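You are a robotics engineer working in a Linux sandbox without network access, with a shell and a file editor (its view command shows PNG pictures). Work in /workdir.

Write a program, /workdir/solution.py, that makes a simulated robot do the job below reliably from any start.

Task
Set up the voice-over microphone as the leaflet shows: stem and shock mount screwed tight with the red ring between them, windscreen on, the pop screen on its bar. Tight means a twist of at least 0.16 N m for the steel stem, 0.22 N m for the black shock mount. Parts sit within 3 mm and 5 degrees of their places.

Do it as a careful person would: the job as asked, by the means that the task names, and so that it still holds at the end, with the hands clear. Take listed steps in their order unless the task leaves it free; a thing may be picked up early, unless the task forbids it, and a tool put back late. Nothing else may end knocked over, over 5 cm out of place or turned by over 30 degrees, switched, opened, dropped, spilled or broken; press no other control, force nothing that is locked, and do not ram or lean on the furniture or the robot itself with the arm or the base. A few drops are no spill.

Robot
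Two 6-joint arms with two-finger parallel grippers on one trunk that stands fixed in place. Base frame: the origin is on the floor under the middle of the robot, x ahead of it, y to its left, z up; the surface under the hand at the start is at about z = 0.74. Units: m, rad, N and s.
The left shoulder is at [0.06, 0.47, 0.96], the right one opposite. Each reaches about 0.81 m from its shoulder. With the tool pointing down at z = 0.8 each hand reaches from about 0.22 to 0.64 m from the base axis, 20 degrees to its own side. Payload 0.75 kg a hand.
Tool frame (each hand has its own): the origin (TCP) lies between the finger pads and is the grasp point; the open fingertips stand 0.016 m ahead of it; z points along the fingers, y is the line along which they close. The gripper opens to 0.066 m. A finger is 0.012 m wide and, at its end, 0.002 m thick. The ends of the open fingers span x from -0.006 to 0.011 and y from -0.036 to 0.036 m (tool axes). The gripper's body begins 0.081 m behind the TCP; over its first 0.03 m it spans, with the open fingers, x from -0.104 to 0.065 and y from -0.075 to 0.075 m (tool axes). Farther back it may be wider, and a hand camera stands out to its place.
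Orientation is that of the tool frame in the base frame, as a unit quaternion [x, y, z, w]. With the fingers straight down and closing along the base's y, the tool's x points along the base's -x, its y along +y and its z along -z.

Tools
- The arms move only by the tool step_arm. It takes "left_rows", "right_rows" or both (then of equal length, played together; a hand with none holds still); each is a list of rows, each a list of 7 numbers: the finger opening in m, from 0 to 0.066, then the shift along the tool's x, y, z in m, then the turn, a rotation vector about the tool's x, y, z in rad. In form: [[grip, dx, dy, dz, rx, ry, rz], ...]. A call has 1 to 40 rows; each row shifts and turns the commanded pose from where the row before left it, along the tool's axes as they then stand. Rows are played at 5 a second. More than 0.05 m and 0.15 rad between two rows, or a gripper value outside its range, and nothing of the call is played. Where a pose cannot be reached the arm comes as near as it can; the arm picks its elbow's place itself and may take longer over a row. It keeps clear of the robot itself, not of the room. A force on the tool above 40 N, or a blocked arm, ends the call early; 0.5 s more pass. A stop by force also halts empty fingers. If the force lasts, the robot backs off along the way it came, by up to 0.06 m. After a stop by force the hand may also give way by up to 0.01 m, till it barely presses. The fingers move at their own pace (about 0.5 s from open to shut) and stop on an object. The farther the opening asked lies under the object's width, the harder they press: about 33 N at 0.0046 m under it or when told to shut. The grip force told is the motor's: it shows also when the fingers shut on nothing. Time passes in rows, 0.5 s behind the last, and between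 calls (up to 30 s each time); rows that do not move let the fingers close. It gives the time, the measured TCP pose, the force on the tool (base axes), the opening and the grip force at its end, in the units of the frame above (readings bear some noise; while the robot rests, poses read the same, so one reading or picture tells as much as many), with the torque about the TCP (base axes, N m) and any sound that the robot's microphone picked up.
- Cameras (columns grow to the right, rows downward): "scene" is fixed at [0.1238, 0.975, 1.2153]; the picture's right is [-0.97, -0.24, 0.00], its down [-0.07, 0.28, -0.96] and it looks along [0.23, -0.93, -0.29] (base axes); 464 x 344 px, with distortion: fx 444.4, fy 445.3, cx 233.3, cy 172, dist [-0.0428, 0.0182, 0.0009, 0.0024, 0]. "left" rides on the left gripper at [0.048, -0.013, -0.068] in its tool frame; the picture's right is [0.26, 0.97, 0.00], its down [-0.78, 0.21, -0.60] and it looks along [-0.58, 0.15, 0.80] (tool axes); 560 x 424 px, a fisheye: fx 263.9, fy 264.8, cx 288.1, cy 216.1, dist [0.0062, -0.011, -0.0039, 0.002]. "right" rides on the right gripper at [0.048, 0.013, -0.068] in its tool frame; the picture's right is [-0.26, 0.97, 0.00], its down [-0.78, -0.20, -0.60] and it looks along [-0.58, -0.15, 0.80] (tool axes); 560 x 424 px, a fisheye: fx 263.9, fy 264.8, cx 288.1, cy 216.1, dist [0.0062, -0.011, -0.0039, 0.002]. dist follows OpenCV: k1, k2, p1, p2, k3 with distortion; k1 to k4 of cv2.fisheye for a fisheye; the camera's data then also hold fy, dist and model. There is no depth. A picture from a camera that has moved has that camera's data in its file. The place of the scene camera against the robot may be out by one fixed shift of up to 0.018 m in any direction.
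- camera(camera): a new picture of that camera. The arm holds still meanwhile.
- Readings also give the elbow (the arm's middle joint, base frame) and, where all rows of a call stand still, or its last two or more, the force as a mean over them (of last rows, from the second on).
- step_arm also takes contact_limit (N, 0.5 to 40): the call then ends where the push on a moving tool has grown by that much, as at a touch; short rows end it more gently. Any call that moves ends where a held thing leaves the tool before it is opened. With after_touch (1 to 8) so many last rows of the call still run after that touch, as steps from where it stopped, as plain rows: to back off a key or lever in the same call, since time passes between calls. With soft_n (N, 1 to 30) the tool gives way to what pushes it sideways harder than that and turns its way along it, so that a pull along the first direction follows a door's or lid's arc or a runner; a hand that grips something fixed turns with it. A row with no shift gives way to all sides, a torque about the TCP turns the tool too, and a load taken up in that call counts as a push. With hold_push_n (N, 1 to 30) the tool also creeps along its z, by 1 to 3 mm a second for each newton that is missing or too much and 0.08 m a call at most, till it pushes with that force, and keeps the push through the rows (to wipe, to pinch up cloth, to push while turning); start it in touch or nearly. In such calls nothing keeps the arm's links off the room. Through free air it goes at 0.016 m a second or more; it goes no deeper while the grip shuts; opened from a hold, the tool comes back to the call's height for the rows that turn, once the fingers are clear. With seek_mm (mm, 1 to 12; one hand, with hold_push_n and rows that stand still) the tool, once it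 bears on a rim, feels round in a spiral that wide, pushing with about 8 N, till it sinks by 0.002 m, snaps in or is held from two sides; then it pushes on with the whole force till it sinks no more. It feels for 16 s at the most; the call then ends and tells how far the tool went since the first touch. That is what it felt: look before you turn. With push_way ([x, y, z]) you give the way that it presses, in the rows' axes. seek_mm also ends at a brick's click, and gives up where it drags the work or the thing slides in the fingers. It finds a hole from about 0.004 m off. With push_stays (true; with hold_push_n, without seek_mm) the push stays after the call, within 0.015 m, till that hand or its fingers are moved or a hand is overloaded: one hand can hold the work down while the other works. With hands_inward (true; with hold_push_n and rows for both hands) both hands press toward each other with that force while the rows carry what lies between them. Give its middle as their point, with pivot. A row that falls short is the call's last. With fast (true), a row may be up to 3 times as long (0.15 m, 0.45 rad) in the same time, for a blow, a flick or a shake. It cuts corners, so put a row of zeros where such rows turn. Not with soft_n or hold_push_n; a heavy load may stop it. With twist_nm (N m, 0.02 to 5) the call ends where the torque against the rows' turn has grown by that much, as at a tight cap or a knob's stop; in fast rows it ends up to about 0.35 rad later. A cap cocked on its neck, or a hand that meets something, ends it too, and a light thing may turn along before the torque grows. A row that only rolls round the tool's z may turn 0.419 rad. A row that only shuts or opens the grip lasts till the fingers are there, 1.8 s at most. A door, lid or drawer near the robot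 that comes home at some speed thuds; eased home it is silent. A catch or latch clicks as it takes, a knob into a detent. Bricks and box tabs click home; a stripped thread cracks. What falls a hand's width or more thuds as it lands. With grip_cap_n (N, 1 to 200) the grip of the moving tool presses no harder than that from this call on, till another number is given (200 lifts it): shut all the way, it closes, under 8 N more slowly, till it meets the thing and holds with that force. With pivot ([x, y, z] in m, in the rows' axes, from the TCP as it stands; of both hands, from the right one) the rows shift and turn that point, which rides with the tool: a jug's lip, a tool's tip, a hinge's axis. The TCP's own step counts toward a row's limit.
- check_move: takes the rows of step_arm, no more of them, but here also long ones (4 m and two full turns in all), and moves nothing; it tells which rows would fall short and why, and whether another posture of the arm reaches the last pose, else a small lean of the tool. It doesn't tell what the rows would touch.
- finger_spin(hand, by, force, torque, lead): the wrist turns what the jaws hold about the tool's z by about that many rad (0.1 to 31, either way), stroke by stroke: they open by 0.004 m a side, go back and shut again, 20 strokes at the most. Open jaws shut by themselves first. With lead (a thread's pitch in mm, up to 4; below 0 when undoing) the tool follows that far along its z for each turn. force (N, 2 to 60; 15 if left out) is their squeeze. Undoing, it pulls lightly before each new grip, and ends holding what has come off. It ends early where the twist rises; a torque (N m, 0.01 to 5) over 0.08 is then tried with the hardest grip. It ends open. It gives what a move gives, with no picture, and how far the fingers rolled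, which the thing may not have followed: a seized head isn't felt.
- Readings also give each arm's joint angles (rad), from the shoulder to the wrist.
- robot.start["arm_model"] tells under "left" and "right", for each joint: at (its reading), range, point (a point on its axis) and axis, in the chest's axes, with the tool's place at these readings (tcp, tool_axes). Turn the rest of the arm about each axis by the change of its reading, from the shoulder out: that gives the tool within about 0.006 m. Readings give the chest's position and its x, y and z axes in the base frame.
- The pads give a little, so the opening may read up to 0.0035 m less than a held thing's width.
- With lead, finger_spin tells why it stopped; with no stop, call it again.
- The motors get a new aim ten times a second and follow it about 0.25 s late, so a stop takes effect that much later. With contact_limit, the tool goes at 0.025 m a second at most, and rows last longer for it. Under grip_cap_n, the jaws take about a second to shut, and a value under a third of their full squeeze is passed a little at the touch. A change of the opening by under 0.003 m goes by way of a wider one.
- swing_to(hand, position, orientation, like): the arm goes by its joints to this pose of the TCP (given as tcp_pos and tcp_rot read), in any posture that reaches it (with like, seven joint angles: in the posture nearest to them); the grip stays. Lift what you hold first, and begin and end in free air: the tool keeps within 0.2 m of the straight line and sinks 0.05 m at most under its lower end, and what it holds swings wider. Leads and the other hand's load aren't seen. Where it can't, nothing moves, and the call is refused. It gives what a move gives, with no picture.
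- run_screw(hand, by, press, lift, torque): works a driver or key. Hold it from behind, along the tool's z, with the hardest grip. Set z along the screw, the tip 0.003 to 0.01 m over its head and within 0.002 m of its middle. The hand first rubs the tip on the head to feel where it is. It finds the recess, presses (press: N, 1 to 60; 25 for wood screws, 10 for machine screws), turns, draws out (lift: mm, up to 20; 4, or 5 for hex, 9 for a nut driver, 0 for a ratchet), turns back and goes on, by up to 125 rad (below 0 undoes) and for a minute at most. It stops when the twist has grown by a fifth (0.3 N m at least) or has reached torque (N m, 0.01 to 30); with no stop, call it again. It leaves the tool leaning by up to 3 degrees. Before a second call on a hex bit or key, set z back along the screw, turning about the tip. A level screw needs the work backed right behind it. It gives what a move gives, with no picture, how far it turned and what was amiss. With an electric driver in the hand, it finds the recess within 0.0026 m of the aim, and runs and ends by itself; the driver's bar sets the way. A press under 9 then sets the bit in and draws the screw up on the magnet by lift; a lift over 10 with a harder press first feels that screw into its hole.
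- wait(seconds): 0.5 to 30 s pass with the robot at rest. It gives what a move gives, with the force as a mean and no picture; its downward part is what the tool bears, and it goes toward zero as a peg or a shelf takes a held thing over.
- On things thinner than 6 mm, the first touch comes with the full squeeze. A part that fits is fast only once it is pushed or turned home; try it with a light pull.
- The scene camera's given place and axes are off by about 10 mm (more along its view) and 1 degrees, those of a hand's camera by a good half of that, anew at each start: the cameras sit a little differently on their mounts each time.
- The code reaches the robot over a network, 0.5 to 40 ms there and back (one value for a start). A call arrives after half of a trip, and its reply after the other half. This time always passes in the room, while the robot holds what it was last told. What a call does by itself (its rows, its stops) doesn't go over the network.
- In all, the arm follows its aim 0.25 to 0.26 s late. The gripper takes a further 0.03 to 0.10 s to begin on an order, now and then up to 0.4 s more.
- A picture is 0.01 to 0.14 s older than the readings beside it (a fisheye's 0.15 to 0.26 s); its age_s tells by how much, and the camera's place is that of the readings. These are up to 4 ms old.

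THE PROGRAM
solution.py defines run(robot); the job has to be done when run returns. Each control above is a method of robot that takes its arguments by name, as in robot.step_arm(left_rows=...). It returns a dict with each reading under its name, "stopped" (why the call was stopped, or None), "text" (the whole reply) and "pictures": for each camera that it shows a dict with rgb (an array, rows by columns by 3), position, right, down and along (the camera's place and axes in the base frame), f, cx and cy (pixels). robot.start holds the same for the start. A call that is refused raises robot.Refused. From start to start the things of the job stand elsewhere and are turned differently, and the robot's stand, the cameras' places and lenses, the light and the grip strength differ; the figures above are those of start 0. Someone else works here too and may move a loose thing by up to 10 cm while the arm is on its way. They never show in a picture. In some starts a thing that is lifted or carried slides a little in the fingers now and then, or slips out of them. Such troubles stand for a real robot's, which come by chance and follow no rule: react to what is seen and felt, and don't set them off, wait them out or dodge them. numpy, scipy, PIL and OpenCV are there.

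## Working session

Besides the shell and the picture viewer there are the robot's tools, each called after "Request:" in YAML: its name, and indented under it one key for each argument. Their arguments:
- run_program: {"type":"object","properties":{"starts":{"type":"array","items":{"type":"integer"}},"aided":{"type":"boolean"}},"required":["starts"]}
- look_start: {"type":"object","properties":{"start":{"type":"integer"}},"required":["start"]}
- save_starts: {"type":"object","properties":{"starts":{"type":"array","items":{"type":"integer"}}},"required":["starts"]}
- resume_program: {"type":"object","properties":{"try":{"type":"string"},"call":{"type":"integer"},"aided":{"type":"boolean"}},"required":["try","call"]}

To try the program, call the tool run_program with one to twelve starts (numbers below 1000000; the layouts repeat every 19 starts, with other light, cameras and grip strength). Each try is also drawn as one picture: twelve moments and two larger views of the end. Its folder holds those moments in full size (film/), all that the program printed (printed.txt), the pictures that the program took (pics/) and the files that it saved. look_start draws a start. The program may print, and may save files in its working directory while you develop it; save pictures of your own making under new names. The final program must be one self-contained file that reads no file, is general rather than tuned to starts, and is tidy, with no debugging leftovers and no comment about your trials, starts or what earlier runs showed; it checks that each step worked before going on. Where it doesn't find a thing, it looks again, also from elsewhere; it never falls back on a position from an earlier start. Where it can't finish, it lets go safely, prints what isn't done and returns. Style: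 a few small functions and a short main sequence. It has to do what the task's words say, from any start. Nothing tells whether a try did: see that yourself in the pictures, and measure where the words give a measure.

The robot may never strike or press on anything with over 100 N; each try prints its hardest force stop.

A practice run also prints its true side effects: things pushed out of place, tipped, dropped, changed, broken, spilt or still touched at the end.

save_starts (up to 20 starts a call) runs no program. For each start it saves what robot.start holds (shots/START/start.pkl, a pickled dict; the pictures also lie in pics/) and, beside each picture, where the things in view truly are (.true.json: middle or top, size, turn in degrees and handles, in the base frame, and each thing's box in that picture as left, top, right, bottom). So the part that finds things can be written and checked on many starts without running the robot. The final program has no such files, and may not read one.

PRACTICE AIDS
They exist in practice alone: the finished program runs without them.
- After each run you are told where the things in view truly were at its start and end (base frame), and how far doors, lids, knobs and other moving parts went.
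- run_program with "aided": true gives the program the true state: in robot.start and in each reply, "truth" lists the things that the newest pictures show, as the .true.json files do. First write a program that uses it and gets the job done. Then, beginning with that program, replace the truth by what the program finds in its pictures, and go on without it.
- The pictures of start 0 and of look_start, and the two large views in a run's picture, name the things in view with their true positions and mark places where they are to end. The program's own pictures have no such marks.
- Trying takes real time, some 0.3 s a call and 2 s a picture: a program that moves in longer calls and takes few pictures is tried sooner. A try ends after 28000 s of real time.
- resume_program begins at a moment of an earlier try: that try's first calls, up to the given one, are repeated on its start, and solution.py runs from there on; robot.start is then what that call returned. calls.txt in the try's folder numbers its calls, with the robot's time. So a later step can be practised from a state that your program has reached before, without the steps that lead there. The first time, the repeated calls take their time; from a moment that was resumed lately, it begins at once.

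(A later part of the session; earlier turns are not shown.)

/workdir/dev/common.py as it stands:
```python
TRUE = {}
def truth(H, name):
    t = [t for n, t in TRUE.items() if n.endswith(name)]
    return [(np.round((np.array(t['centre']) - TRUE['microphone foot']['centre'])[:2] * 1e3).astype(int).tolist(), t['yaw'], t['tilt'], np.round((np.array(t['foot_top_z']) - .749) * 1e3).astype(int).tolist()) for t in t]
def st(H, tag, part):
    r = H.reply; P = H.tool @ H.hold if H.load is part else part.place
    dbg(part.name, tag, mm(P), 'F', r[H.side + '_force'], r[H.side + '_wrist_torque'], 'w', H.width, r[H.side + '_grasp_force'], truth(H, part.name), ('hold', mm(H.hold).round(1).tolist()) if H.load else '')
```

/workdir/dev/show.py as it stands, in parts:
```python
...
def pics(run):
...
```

```bash
cd /workdir; cat src/e_plan.py; cat runs/037_start419/printed.txt; cat runs/037_start421/printed.txt; ls runs/037_start419/pics | tail -3; ls runs/037_start421/pics | tail -3; cat dev/show.py
```

```text
# ---------------------------------------------------------------- ways

# The gripper behind its fingers, as balls (x, y, z, radius) in the tool's frame.
BODY = np.array([[55, 13, -78, 20], [55, -13, -78, 20], [-85, 0, -117, 32], [-45, 0, -125, 25],
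                 *([0, y, -97, 23] for y in range(-54, 55, 18)),
                 *([0, 0, z, 40] for z in range(-210, -129, 27))]) / 1000
TILTS = range(0, 61, 10)


def fingers(width):
    """Both fingers as balls."""
    balls = []
    for z in np.r_[0.015, 0.010, 0.004, np.arange(-0.004, -0.08, -0.011)]:
        x0, x1, y0, y1 = (np.interp(-z, -FINGER_SLICES[:, 4], c) for c in FINGER_SLICES.T[:4])
        r, y = (y1 - y0) / 2, (y0 + y1 + width) / 2
        balls.append(grid(np.linspace(x0 + r, x1 - r, 3), [y, -y], [z], [r]))
    return np.vstack(balls)


def clearance(poses, balls, solids):
    points, radii = at(np.array(poses), balls[:, :3]).reshape(-1, 3), np.tile(balls[:, 3], len(poses))
    return min((solid.distance(points) - radii).min() for solid in solids)


def squeeze(room, wanted):
    """A cost that is nil with the wanted room and grows steeply toward none."""
    return np.sum(np.maximum(wanted / np.maximum(room, wanted / 1000) - 1, 0))


def cheapest(options):
    return min(options, key=lambda option: option[0])


def strain(hand, T):
    """How near a pose brings the arm to being stretched, to a straight wrist or to a joint's end."""
    q = hand.calibration.joints(T)
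    room = np.r_[8 * (1.24 - q[1]), q[2] - 0.5, 3 - q[2], 2.95 - abs(q[[3, 5]]), q[4] - 0.12, 2.15 - q[4]]
    return squeeze(room, 0.4) + abs(q[5]) / 4


def crowding(bench, hand, poses, part):
    """How near the open hand comes to things in these poses, where it is to handle a part."""
    others = bench.solids(part) + [LEAFLET, ROBOT_STAND.moved(hand.calibration.base)]
    close, balls = part.solids + FLOORS, fingers(opening(part))
    return (squeeze(clearance(poses, BODY, others + close), 0.02) + squeeze(clearance(poses, balls, others), 0.008)
            + squeeze(clearance(poses[:1], balls, close), 0.0005))


def grasp(part, heading, tilt, higher):
    """The tool's pose in a part's frame."""
    return shift(z=part.height + higher) @ stance(heading, tilt) @ shift(z=part.deeper) @ inv(PAD)


def opening(part):
    return min(np.mean(part.widths) + 0.02, OPEN)


def behind(T):
    """The pose from which the open hand goes in to a grasp, and to which it withdraws."""
    return shift(z=0.015) @ T @ shift(z=-0.025)


def grip_pose(part, grip):
    """The tool's pose on a part, raised a little if the fingertips would touch what the part lies on."""
    T = part.place @ grip
    return shift(z=np.clip(0.0006 - clearance([T], fingers(opening(part)), FLOORS), 0, 0.0055)) @ T


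def grasp_cost(bench, hand, part, grip):
    T = part.place @ grip
    cost = max(strain(hand, T), strain(hand, shift(z=0.07) @ T)) + (180 - lean(T)) / 60 + 5 * abs(T[2, 1])
    if cost > 50 or lean(T) < 85:
        return np.inf
    T = grip_pose(part, grip)
    return cost + crowding(bench, hand, [T] + [shift(z=0.025 * i) @ behind(T) for i in range(7)], part)


def grasps(bench, part, place, styles):
    """The costs of the grasps that a part allows at a place, by hand, heading and style (tilt and extra height)."""
    part, headings = replace(part, place=place), range(-180, 180, 15 if part.round else 90)
    costs = {(hand, a, style): grasp_cost(bench, hand, part, grasp(part, a, *style)) + 100 * abs(style[1])
             for hand, a, style in itertools.product(bench.hands, headings, styles)}
    return {option: cost for option, cost in costs.items() if cost < 50}


def transfer(part, takes, put):
    """The best way to move a part with one grasp: cost, hand, grasp, and the part's place turned to suit it."""
    ways = [(np.inf, None, None, part.place)]
    for place, take in takes:
        for hand, a, style in take:
            ways += [(take[hand, a, style] + put[hand, b, style] + abs(a - b) / 200 * (lean(place) < 20),
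                      hand, grasp(part, b, *style), place @ turn("z", np.radians(a - b)))
                     for b in (range(-180, 180, 15) if part.round else [a]) if (hand, b, style) in put]
    return cheapest(ways)


def stopovers(bench, part):
    """The clear places on the board where a part can be stood or, if it has fallen over, be laid another way."""
    ways = [np.eye(4)] if part.round else []
    if lean(part.place) > 20:
        ways += rests(part, part.lying, 60)
    places = [clearing @ T for clearing in CLEARINGS for T in ways]
    return [T for T in places if all(solid.distance(at(T, part.points)).min() > 0.01 for solid in bench.solids(part))]


def plan_move(bench, part):
    """The hand, the grasp and the end of a part's next move: its seat, or a stopover if that is easier."""
    places, styles = [part.place], list(itertools.product(TILTS, [0]))
    if lean(part.place) > 20:
        flips = "xyz" if part.reversible else "" if part.round else "z"
        places += [part.place @ part.middle @ turn(axis, np.pi) @ inv(part.middle) for axis in flips]
        styles = list(itertools.product(range(0, 131, 10), np.array([0, 0.22, -0.22]) * part.top))
    takes, put = [(T, grasps(bench, part, T, styles)) for T in places], grasps(bench, part, part.seat, styles)
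    options = [(*transfer(part, takes, put), part.seat)]
    for stop in stopovers(bench, part) if options[0][0] > 4 else ():
        there = grasps(bench, part, stop, styles)
        cost, *way = transfer(part, takes, there)
        options.append((cost + transfer(part, [(stop, there)], put)[0] + 0.5 + lean(stop) / 30, *way, stop))
    _, hand, grip, part.place, end = cheapest(options)
    if not hand:
        raise Failed(f"no hand can get at the {part.name}")
    dbg('plan', part.name, round(_, 2), hand.side, [round(180 - lean(grip)), round(np.degrees(np.arctan2(-grip[0, 1], grip[1, 1]))), round(180 - lean(part.place @ grip))], round(options[0][0], 1), mm(end)[:2])
    return hand, grip, end


def travel(bench, hand, goal):
    """Goes up, across at the least height that is clear, and down to the goal."""
    start, balls = hand.tool, np.vstack([BODY, fingers(hand.width)])
    if hand.load:
        corners = at(hand.hold, hand.load.points[::4])
        balls = np.vstack([balls, np.c_[corners, np.zeros(len(corners))]])
    solids, ways = bench.solids(hand.load) + [BOARD, LEAFLET], []
    for level in min(start[2, 3], goal[2, 3]) + np.arange(0, 0.36, 0.02):
        A, B = (shift(z=max(level - T[2, 3], 0)) @ T for T in (start, goal))
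        a, b = hand.calibration.joints(A), hand.calibration.joints(B)
        n = int(max(length((B - A)[:3, 3]) / 0.024, abs(b - a).max() / 0.1)) + 2
        way = [pose(hand.calibration.tool(q)[:3, :3], p)
               for q, p in zip(np.linspace(a, b, n), np.linspace(A[:3, 3], B[:3, 3], n))]
        cost = squeeze(clearance(way, balls, solids), 0.025) + min(max(strain(hand, T) for T in way) / 20, 5)
        ways.append((cost + 3 * level, way))
        if cost == 0:
            break
    cost, way = cheapest(ways)
    dbg('travel', hand.side, round(cost, 2), mm(way[0])[:3], mm(way[-1])[:3], mm(goal)[:3])
    if cost > 10:
        raise Failed(f"the {hand.side} hand's way is blocked")
    hand.move(*way, goal, learn=0.4)


The stem is fitted.
The ring is fitted.
The shock mount is fitted.
The microphone is fitted.
Trouble: the windscreen is no longer where it was.
Trouble: the windscreen is no longer where it was.
Trouble: the windscreen is no longer where it was.
Trouble: the windscreen is no longer where it was.
Trouble: the windscreen is no longer where it was.
Trouble: the windscreen is no longer where it was.
Giving up: the windscreen could not be fitted.
Not done: windscreen, bar, pop screen.
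The stem is fitted.
Trouble: the ring is no longer where it was.
The ring is fitted.
The shock mount is fitted.
The microphone is fitted.
The windscreen is fitted.
The bar is fitted.
Trouble: the pop screen has slipped out of the fingers.
Trouble: the pop screen is not found.
Trouble: the pop screen is not found.
Trouble: the pop screen is not found.
Trouble: the pop screen is not found.
Trouble: the pop screen is not found.
Giving up: the pop screen could not be fitted.
Not done: pop screen.
819_right.png
822_right.json
822_right.png
989_right.png
992_right.json
992_right.png
import sys,pickle,numpy as np,cv2,glob,json,os
def rundir(run):
    a=str(run).split('_'); return sorted(glob.glob(f'/workdir/runs/{int(a[0]):03d}_start'+(a[1] if len(a)>1 else '*')))[0]
def pics(run):
    out=[]
    for f in sorted(glob.glob(rundir(run)+'/pics/*.png'),key=lambda f:(int(os.path.basename(f).split('_')[0]),f)):
        n=os.path.basename(f)[:-4]
        if n.startswith('000'): continue
        p=json.load(open(f[:-4]+'.json')); p={k:(np.array(v) if isinstance(v,list) else v) for k,v in p.items()}
        p['rgb']=cv2.imread(f)[:,:,::-1].copy()
        out.append((n,n.split('_')[1],p))
    return out
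def mosaic(ims,n):
    h=max(i.shape[0] for i in ims); w=max(i.shape[1] for i in ims)
    ims=[np.pad(i,((0,h-i.shape[0]),(0,w-i.shape[1]),(0,0))) for i in ims]
    while len(ims)%n: ims.append(ims[0]*0)
    return np.vstack([np.hstack(ims[i:i+n]) for i in range(0,len(ims),n)])
def gam(im,g=0.7): return (255*(im/255.)**g).astype(np.uint8)
if __name__=='__main__':
    P=pics(sys.argv[1]); idx=eval(sys.argv[2]) if len(sys.argv)>2 and sys.argv[2]!='-' else range(len(P)); n=int(sys.argv[3]) if len(sys.argv)>3 else 3; sc=float(sys.argv[4]) if len(sys.argv)>4 else 1
    ims=[]
    for i in idx:
        t,c,p=P[i]; im=gam(p['rgb'][:,:,::-1])
        if c!='scene': im=im[::-1,::-1]
        im=cv2.resize(im,None,fx=sc,fy=sc,interpolation=cv2.INTER_CUBIC if sc>1 else cv2.INTER_AREA)
        cv2.putText(im,f'{i} {t}',(5,16),0,0.5,(0,255,255),1); ims.append(im)
    cv2.imwrite('/workdir/pics/v.png',mosaic(ims,n))
```

```bash
cd /workdir; ls runs/037_start419/pics/*.png | wc -l; ls runs/037_start421/pics/*.png | wc -l; ls runs/037_start419/pics/*.png | xargs -n1 basename | sort -n | tail -60 | tr '\n' ' '; echo; ls runs/037_start421/pics/*.png | xargs -n1 basename | sort -n | tail -45 | tr '\n' ' '; nproc
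```

```text
124
144
508_left.png 516_left.png 563_left.png 596_left.png 604_left.png 609_right.png 612_right.png 616_right.png 622_left.png 624_right.png 636_left.png 638_right.png 644_left.png 646_right.png 651_right.png 659_left.png 662_left.png 665_left.png 669_right.png 673_right.png 676_right.png 679_right.png 682_right.png 685_right.png 693_left.png 696_left.png 700_left.png 704_right.png 707_right.png 710_right.png 713_right.png 716_right.png 719_right.png 728_left.png 731_left.png 734_left.png 738_right.png 741_right.png 744_right.png 747_right.png 750_right.png 753_right.png 762_left.png 765_left.png 768_left.png 772_right.png 775_right.png 778_right.png 781_right.png 784_right.png 788_right.png 796_left.png 799_left.png 802_left.png 806_right.png 809_right.png 812_right.png 816_right.png 819_right.png 822_right.png 
829_right.png 833_right.png 836_right.png 839_right.png 845_left.png 847_right.png 863_left.png 865_right.png 871_left.png 873_right.png 878_right.png 881_right.png 884_right.png 887_right.png 890_right.png 901_left.png 904_left.png 907_left.png 911_right.png 914_right.png 917_right.png 926_left.png 929_left.png 932_left.png 936_right.png 939_right.png 942_right.png 951_left.png 954_left.png 957_left.png 961_right.png 964_right.png 967_right.png 976_left.png 979_left.png 982_left.png 986_right.png 989_right.png 992_right.png 1001_left.png 1004_left.png 1007_left.png 1011_right.png 1014_right.png 1017_right.png 2
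```

```bash
cd /workdir/dev; python show.py 37_419 "[78,85,86,87,94,95,96,121,122]" 3 1; cp ../pics/v.png ../pics/a.png;  python show.py 37_421 "[107,108,109,110,111,112,113,117,118]" 3 1; cp ../pics/v.png ../pics/b.png; sed -n '885,903p' ../runs/037_start421/calls.txt | cut -c1-300
```

```text
885 1112.2 s step_arm
886 1113.2 s wait
887 1113.3 s camera
888 1144.0 s step_arm
889 1144.7 s step_arm
890 1146.2 s step_arm
891 1147.0 s step_arm
892 1150.0 s step_arm
893 1153.9 s step_arm
894 1154.9 s wait
895 1154.9 s camera
896 1157.4 s step_arm
897 1158.4 s wait
898 1158.4 s camera
899 1163.8 s step_arm
900 1164.8 s wait
901 1164.9 s camera
902 1168.8 s step_arm
903 1172.2 s step_armTraceback (most recent call last):
  File "/workdir/dev/show.py", line 23, in <module>
    t,c,p=P[i]; im=gam(p['rgb'][:,:,::-1])
          ~^^^
IndexError: list index out of range
```

View /workdir/pics/a.png

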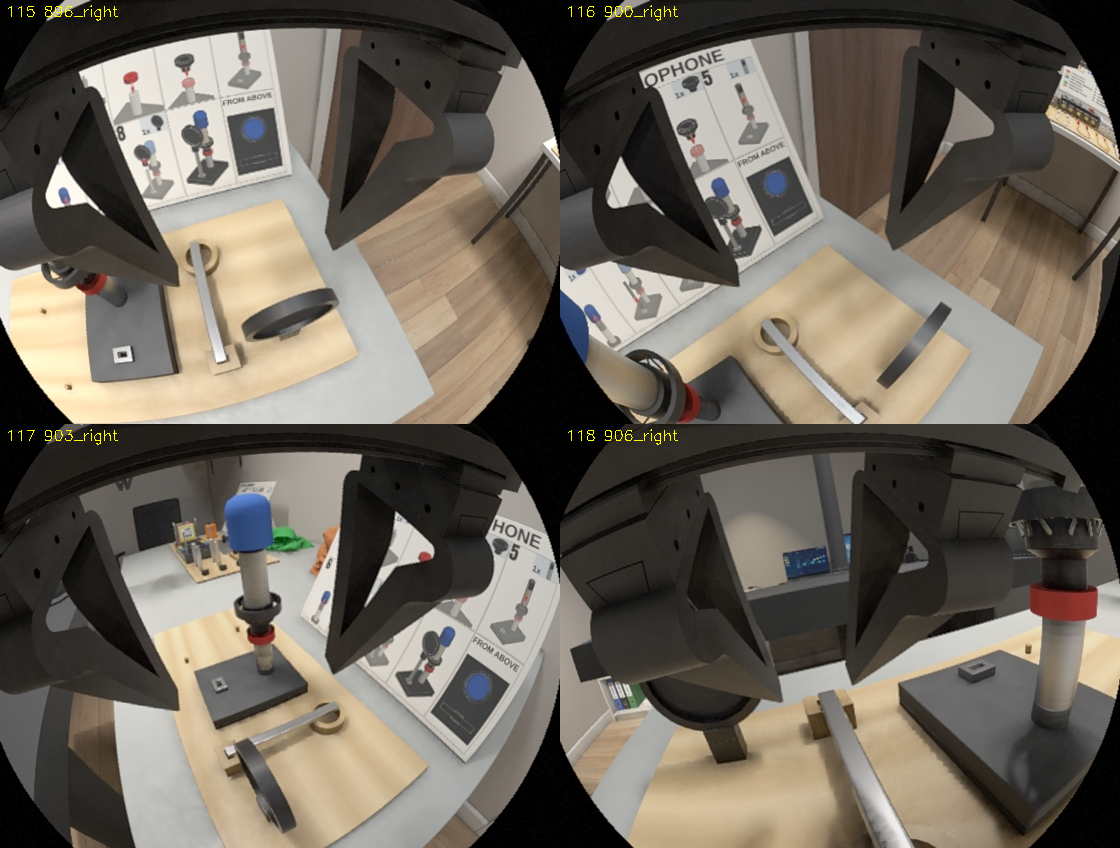

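View /workdir/pics/b.png

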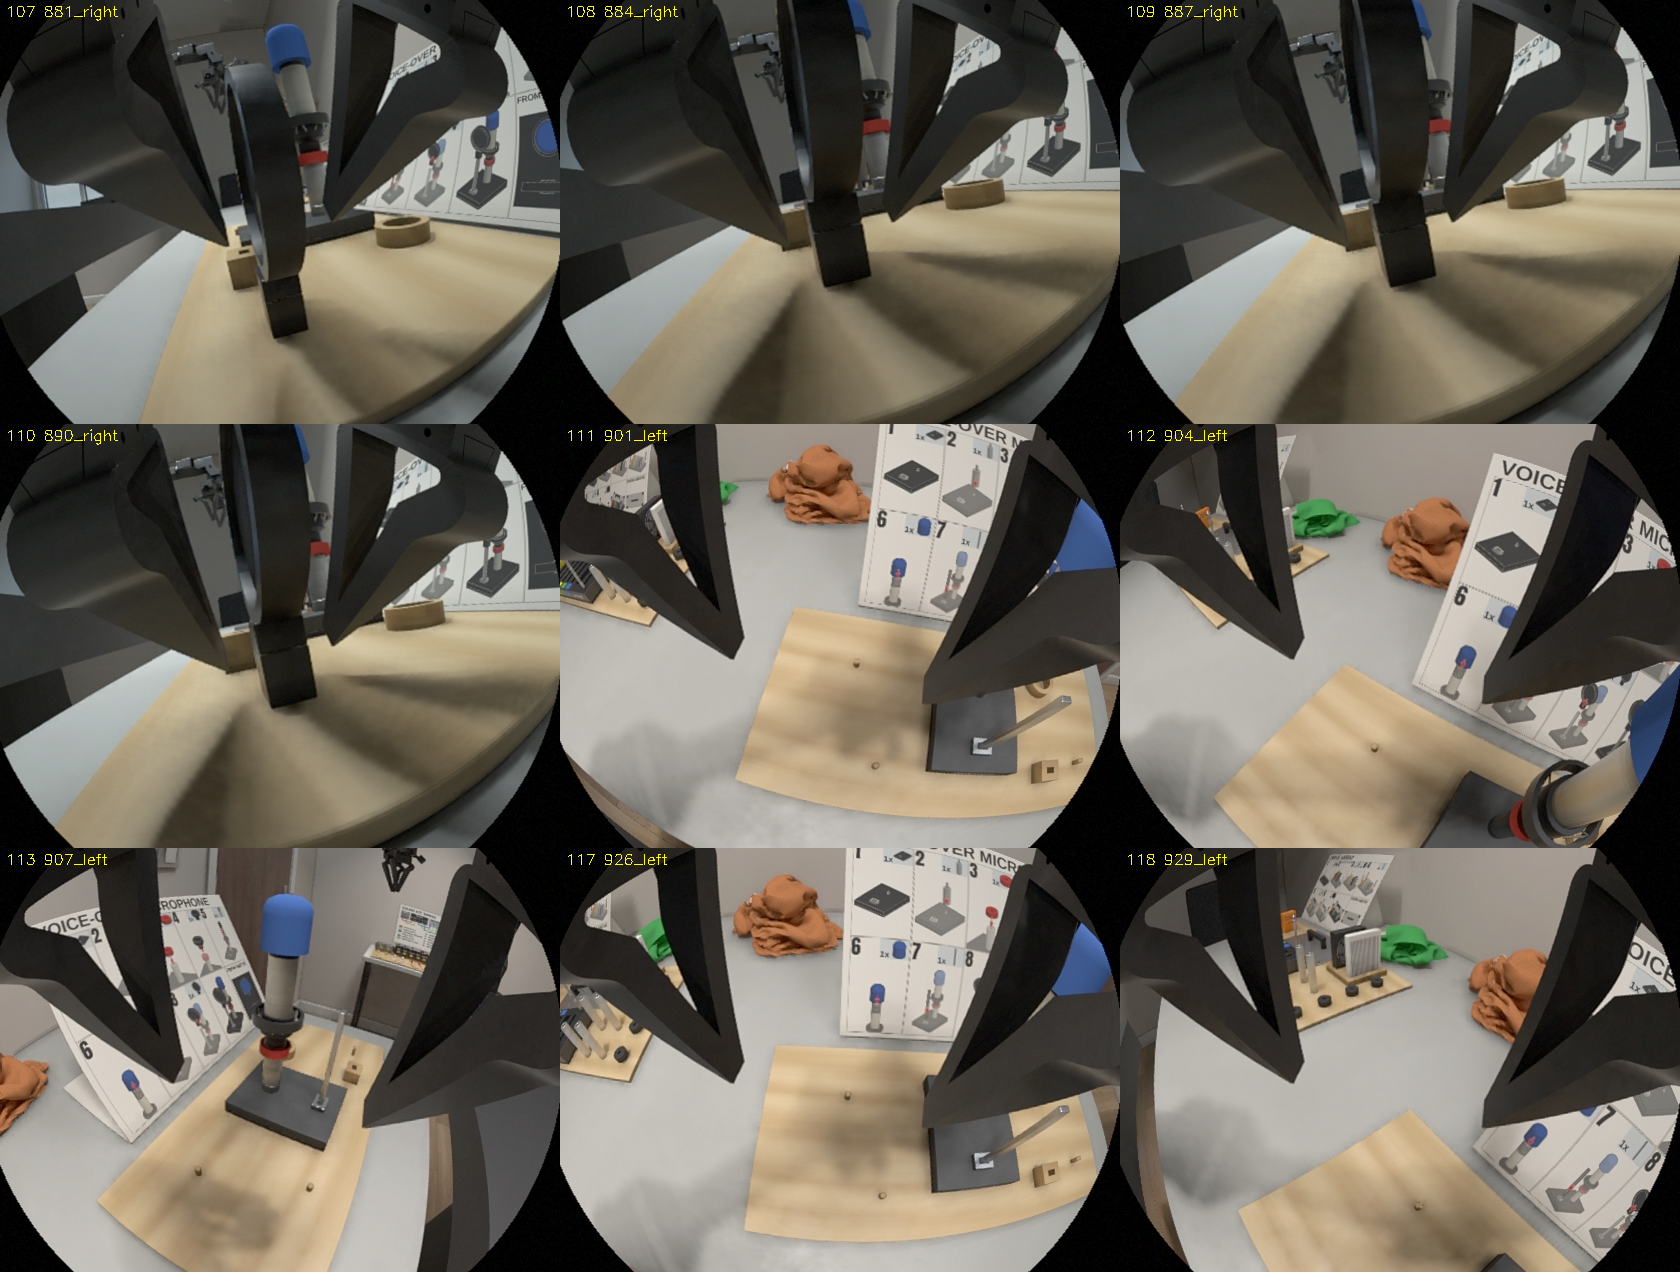

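```bash
cd /workdir/dev; python - <<'E'
import show
P=show.pics('37_419')
print([(i,p[0]) for i,p in enumerate(P)][70:])
E
python show.py 37_419 "[75,82,83,84,91,92,93,119,120]" 3 1; cp ../pics/v.png ../pics/a.png; sed -n '880,896p' ../runs/037_start421/calls.txt | cut -c1-300
```

```text
[(70, '624_right'), (71, '636_left'), (72, '638_right'), (73, '644_left'), (74, '646_right'), (75, '651_right'), (76, '659_left'), (77, '662_left'), (78, '665_left'), (79, '669_right'), (80, '673_right'), (81, '676_right'), (82, '679_right'), (83, '682_right'), (84, '685_right'), (85, '693_left'), (86, '696_left'), (87, '700_left'), (88, '704_right'), (89, '707_right'), (90, '710_right'), (91, '713_right'), (92, '716_right'), (93, '719_right'), (94, '728_left'), (95, '731_left'), (96, '734_left'), (97, '738_right'), (98, '741_right'), (99, '744_right'), (100, '747_right'), (101, '750_right'), (102, '753_right'), (103, '762_left'), (104, '765_left'), (105, '768_left'), (106, '772_right'), (107, '775_right'), (108, '778_right'), (109, '781_right'), (110, '784_right'), (111, '788_right'), (112, '796_left'), (113, '799_left'), (114, '802_left'), (115, '806_right'), (116, '809_right'), (117, '812_right'), (118, '816_right'), (119, '819_right'), (120, '822_right')]
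880 1103.7 s wait
881 1103.7 s camera
882 1106.4 s step_arm
883 1107.4 s wait
884 1107.4 s camera
885 1112.2 s step_arm
886 1113.2 s wait
887 1113.3 s camera
888 1144.0 s step_arm
889 1144.7 s step_arm
890 1146.2 s step_arm
891 1147.0 s step_arm
892 1150.0 s step_arm
893 1153.9 s step_arm
894 1154.9 s wait
895 1154.9 s camera
896 1157.4 s step_arm
```

View /workdir/pics/a.png

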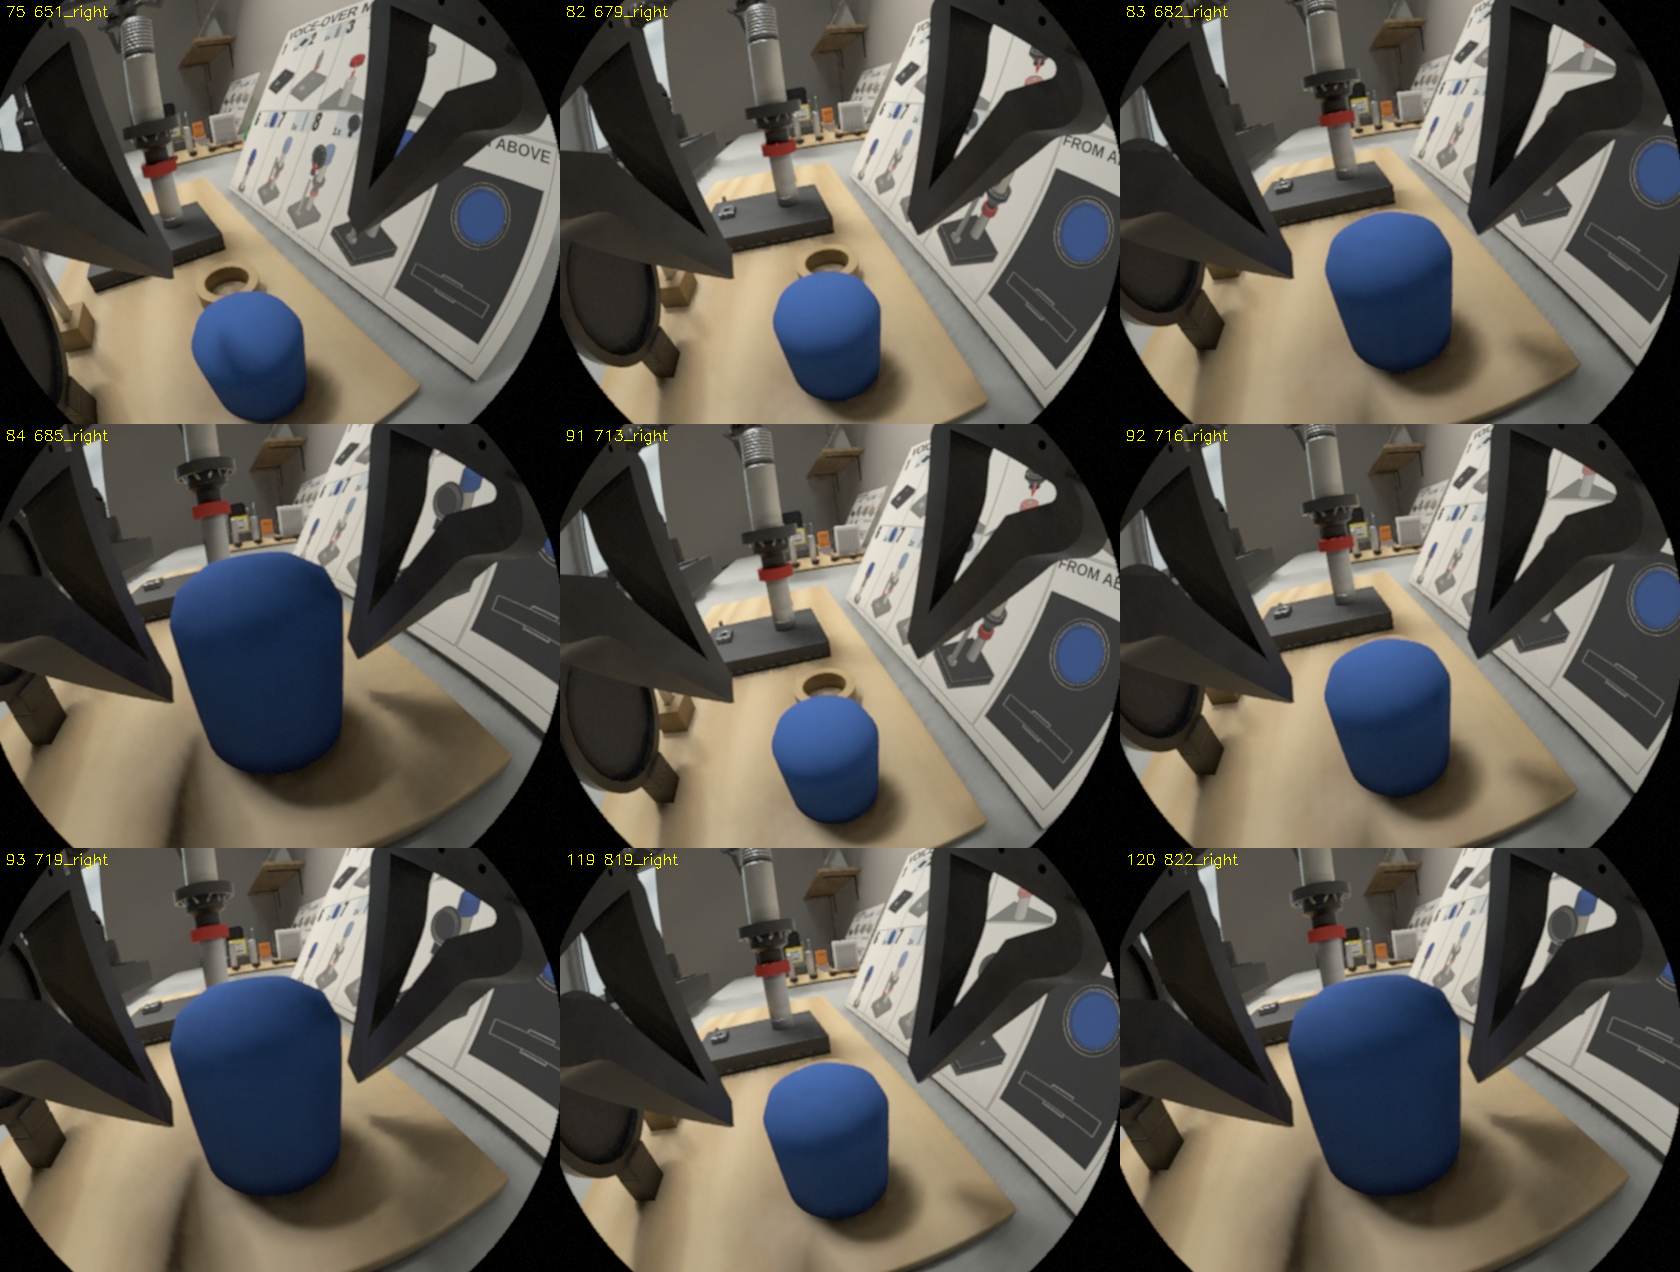

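```bash
cd /workdir; sed -n '845,872p' runs/037_start421/calls.txt | tr '\n' ';'; cat mk.sh final.sh; cat dev/hooks.py; cat dev/ov.py; ./mk.sh; wc -l solution.py
```

```text
845 1015.2 s step_arm;846 1016.3 s wait;847 1016.3 s camera;848 1018.4 s step_arm;849 1019.4 s wait;850 1019.4 s camera;851 1024.7 s step_arm;852 1025.8 s wait;853 1025.8 s camera;854 1029.5 s step_arm;855 1033.1 s step_arm;856 1034.1 s wait;857 1034.2 s camera;858 1036.6 s step_arm;859 1037.7 s wait;860 1037.7 s camera;861 1042.0 s step_arm;862 1043.0 s wait;863 1043.1 s camera;864 1073.8 s step_arm;865 1074.5 s step_arm;866 1076.0 s step_arm;867 1076.8 s step_arm;868 1080.0 s step_arm;869 1083.9 s step_arm;870 1084.9 s wait;871 1084.9 s camera;872 1087.8 s step_arm;#!/bin/bash
# mk.sh [main file] : dev build with hooks
cd /workdir; cat src/[a-y]_*.py dev/common.py ${1:-src/z_main.py} dev/hooks.py > solution.py; python3 -m py_compile solution.py
#!/bin/bash
cd /workdir; cat src/[a-z]_*.py | grep -vE "^\s*(dbg|st|case)\(" | sed -E "s/; st\(.*$//" > solution.py; python3 -m py_compile solution.py; grep -nE "dbg|truth|\bst\(|\bmm\(" solution.py; wc -l solution.py

# ---- dev hooks
import pickle as _pk, traceback as _tb, sys as _sys, time as _time
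np.set_printoptions(linewidth=200, suppress=True)
_LOG = {'calls': [], 'fits': [], 'cases': [], 'npic': 0}
_OUT = open('dbg.txt', 'w')
def dbg(*a):
    print(f"[{len(_LOG['calls'])} p{_LOG['npic']-1} {_LOG.get('t', 0):.0f}s]", *a, file=_OUT, flush=True)
class _Proxy:
    def __init__(s, r): s._r = r; s.start = r.start; s.Refused = r.Refused
    def __getattr__(s, n):
        def f(**kw):
            r = getattr(s._r, n)(**kw)
            _LOG['npic'] += len(r.get('pictures', {})); _LOG['t'] = r.get('time_s', _LOG.get('t', 0))
            _LOG['calls'].append((n, kw, {k: v for k, v in r.items() if k != 'pictures'}))
            TRUE.update({t['name']: t for t in r.get('truth', [])})
            extra = [l for l in r['text'].split('\n') if not l.startswith(('time_s', 'left_', 'right_', 'chest', 'taken', 'stops so far')) and 'joints allow' not in l]
            if extra: dbg('  <<', n, ' | '.join(extra)[:400])
            return r
        return f
_fit0 = Fit.__init__
def _fit(self, sights, spread):
    _fit0(self, sights, spread)
    if _sys._getframe(2).f_code.co_name == 'locate': return
    fr = _sys._getframe(1); tag = fr.f_code.co_name + ':' + getattr(fr.f_locals.get('part'), 'name', '')
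    for view, edges, guess in sights:
        T = guess @ self.change
        _LOG['fits'].append(dict(pic=getattr(view, 'idx', -1), tag=tag, T=T, E=edges(inv(T)[:3, 3]).astype(np.float32), guess=guess, spread=spread, share=self.share, free=np.packbits(view.free)))
    dbg(f'  fit {tag} share {self.share:.2f} n {self.count} m {self.merit:.2f} |u| {length(self.u):.1f} d', (spread @ self.u * 1e3).round(1))
Fit.__init__ = _fit
_view0 = View.__init__
def _view(self, *a):
    _view0(self, *a); self.idx = _LOG['npic'] - 1
View.__init__ = _view
def mm(T): return np.r_[(T[:3, 3] * 1e3).round(2), np.degrees(untwist(T)[3:]).round(2)]
_run0 = run
def run(robot):
    try:
        _run0(_Proxy(robot))
    except BaseException:
        dbg(_tb.format_exc()); raise
    finally:
        dbg('cpu', _time.process_time()); _pk.dump(_LOG, open('log.pkl', 'wb'))
def case(bench, hand, views):
    _LOG['cases'].append(dict(views=[(v.idx, v.camera, np.packbits(v.free)) for v in views], tool=hand.tool, hold=hand.hold, name=hand.load.name, side=hand.side,
                              places=[p.place for p in bench.parts], truth=truth(None, hand.load.name), foot=truth(None, 'foot')))
from lib import *
# ov.py RUN idxlist ncols scale [crop x0,y0,x1,y1 in flipped picture]
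run=sys.argv[1]; P=pics(run); L=pickle.load(open(rundir(run)+'/log.pkl','rb')); sc=float(sys.argv[4]); ims=[]
for i in eval(sys.argv[2]):
    if P[i][1]=='scene': ims.append(cv2.resize(gam(P[i][2]['rgb'][:,:,::-1]),None,fx=sc*1.2,fy=sc*1.2,interpolation=cv2.INTER_CUBIC)); continue
    v=View(P[i][2]); F=[f for f in L['fits'] if f['pic']==i%len(P)]
    if F: v.free=np.unpackbits(F[-1]['free']).reshape(v.free.shape)
    im=overlay(v,[(f['T'],f['E']) for f in F],sc,False)
    if len(sys.argv)>5: x0,y0,x1,y1=[int(c*sc) for c in eval(sys.argv[5])]; im=im[y0:y1,x0:x1].copy()
    cv2.putText(im,f'{i} '+' '.join(f"{f['tag']} {f['share']:.2f}" for f in F),(5,14),0,0.45,(0,255,255),1); ims.append(im)
cv2.imwrite('/workdir/pics/v.png',mosaic(ims,int(sys.argv[3])))
1297 solution.py
```

Request:
run_program:
  starts: [419,421,413]
  aided: true

```text
start 419: the program ran to its end; ended at 1064 s after 854 calls; force stops 0; side effects: none; picture: runs/038_start419/film.png
truly, at the start (base frame, m): red damper ring middle [0.282, 0.179, 0.755], turned 94.0 degrees; silver microphone middle [0.425, -0.095, 0.814], turned -90.0 degrees; blue windscreen middle [0.415, -0.175, 0.778], turned -90.0 degrees; flat steel bar middle [0.295, -0.09, 0.824], turned -90.0 degrees; round pop screen middle [0.305, -0.165, 0.806], turned -90.0 degrees; steel stem middle [0.295, 0.13, 0.789], turned -90.0 degrees; black shock mount middle [0.41, 0.17, 0.77], turned -90.0 degrees; microphone foot middle [0.365, 0.02, 0.764], turned -90.0 degrees; microphone parts board middle [0.365, 0.02, 0.755], turned -90.0 degrees; microphone leaflet middle [0.605, -0.043, 0.873], turned -89.0 degrees; black thumb nut middle [0.445, 0.535, 0.757], turned -90.0 degrees; black thumb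 nut middle [0.505, 0.535, 0.757], turned -90.0 degrees
truly, at the end (base frame, m): red damper ring middle [0.397, 0.021, 0.835], turned 94.0 degrees; silver microphone middle [0.398, 0.021, 0.926], turned -76.0 degrees; blue windscreen middle [0.398, 0.02, 0.984], turned -120.0 degrees; flat steel bar middle [0.325, 0.02, 0.83], turned -90.0 degrees; round pop screen middle [0.325, 0.02, 0.944], turned -89.0 degrees; steel stem middle [0.397, 0.02, 0.81], turned 95.0 degrees; black shock mount middle [0.397, 0.02, 0.862], turned 52.0 degrees; silver sleeve middle [0.445, 0.595, 0.792], turned -90.0 degrees; black thumb nut middle [0.445, 0.535, 0.757], turned -90.0 degrees; silver sleeve middle [0.445, 0.65, 0.792], turned -90.0 degrees; black thumb nut middle [0.565, 0.535, 0.757], turned -90.0 degrees; white dust filter middle [0.625, 0.585, 0.802], turned -90.0 degrees; black fan cassette middle [0.625, 0.645, 0.798], turned -90.0 degrees
Trouble: the stem has slipped out of the fingers.
The stem is fitted.
The ring is fitted.
The shock mount is fitted.
The microphone is fitted.
Trouble: the windscreen is no longer where it was.
The windscreen is fitted.
The bar is fitted.
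The pop screen is fitted.
The microphone is set up.

start 421: the program ran to its end; ended at 1085 s after 895 calls; force stops 0; side effects: none; picture: runs/038_start421/film.png
truly, at the start (base frame, m): red damper ring middle [0.34, 0.139, 0.755], turned 19.0 degrees; silver microphone middle [0.475, -0.145, 0.814], turned -90.0 degrees; blue windscreen middle [0.465, -0.225, 0.778], turned -90.0 degrees; flat steel bar middle [0.345, -0.14, 0.824], turned -90.0 degrees; round pop screen middle [0.355, -0.215, 0.806], turned -90.0 degrees; steel stem middle [0.345, 0.08, 0.789], turned -90.0 degrees; black shock mount middle [0.471, 0.108, 0.77], turned 6.0 degrees; microphone foot middle [0.415, -0.03, 0.764], turned -90.0 degrees; microphone parts board middle [0.415, -0.03, 0.755], turned -90.0 degrees; microphone leaflet middle [0.657, -0.077, 0.873], turned -90.0 degrees
truly, at the end (base frame, m): red damper ring middle [0.445, -0.031, 0.835], turned -2.0 degrees; silver microphone middle [0.445, -0.031, 0.926], turned -90.0 degrees; blue windscreen middle [0.446, -0.031, 0.984], turned -120.0 degrees; flat steel bar middle [0.373, -0.03, 0.83], turned -91.0 degrees; round pop screen middle [0.373, -0.03, 0.944], turned -91.0 degrees; steel stem middle [0.445, -0.031, 0.81], turned 74.0 degrees; black shock mount middle [0.445, -0.031, 0.862], turned 177.0 degrees; black thumb nut middle [0.495, 0.485, 0.757], turned -90.0 degrees; silver sleeve middle [0.56, 0.545, 0.792], turned -90.0 degrees; black thumb nut middle [0.555, 0.485, 0.757], turned -90.0 degrees; silver sleeve middle [0.56, 0.6, 0.792], turned -90.0 degrees; white dust filter middle [0.675, 0.535, 0.802], turned -90.0 degrees; black fan cassette middle [0.675, 0.595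, 0.798], turned -90.0 degrees
The stem is fitted.
The ring is fitted.
The shock mount is fitted.
The microphone is fitted.
The windscreen is fitted.
Trouble: the bar is not seen on its seat.
The bar is fitted.
The pop screen is fitted.
The microphone is set up.

start 413: the program ran to its end; ended at 997 s after 819 calls; force stops 0; side effects: none; picture: runs/038_start413/film.png
truly, at the start (base frame, m): red damper ring middle [0.445, 0.21, 0.755], turned -90.0 degrees; silver microphone middle [0.575, -0.095, 0.814], turned -90.0 degrees; blue windscreen middle [0.576, -0.177, 0.778], turned -63.0 degrees; flat steel bar middle [0.445, -0.09, 0.824], turned -90.0 degrees; round pop screen middle [0.455, -0.165, 0.806], turned -90.0 degrees; steel stem middle [0.445, 0.13, 0.789], turned -90.0 degrees; black shock mount middle [0.568, 0.186, 0.77], turned -23.0 degrees; microphone foot middle [0.515, 0.02, 0.764], turned -90.0 degrees; microphone parts board middle [0.515, 0.02, 0.755], turned -90.0 degrees
truly, at the end (base frame, m): red damper ring middle [0.545, 0.023, 0.835], turned -45.0 degrees; silver microphone middle [0.545, 0.023, 0.926], turned -106.0 degrees; blue windscreen middle [0.545, 0.023, 0.984], turned -114.0 degrees; flat steel bar middle [0.472, 0.022, 0.83], turned -90.0 degrees; round pop screen middle [0.473, 0.023, 0.944], turned -90.0 degrees; steel stem middle [0.545, 0.023, 0.81], turned 121.0 degrees; black shock mount middle [0.545, 0.023, 0.862], turned 167.0 degrees; black thumb nut middle [0.595, 0.535, 0.757], turned -90.0 degrees
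The stem is fitted.
The ring is fitted.
The shock mount is fitted.
The microphone is fitted.
The windscreen is fitted.
The bar is fitted.
The pop screen is fitted.
The microphone is set up.
```

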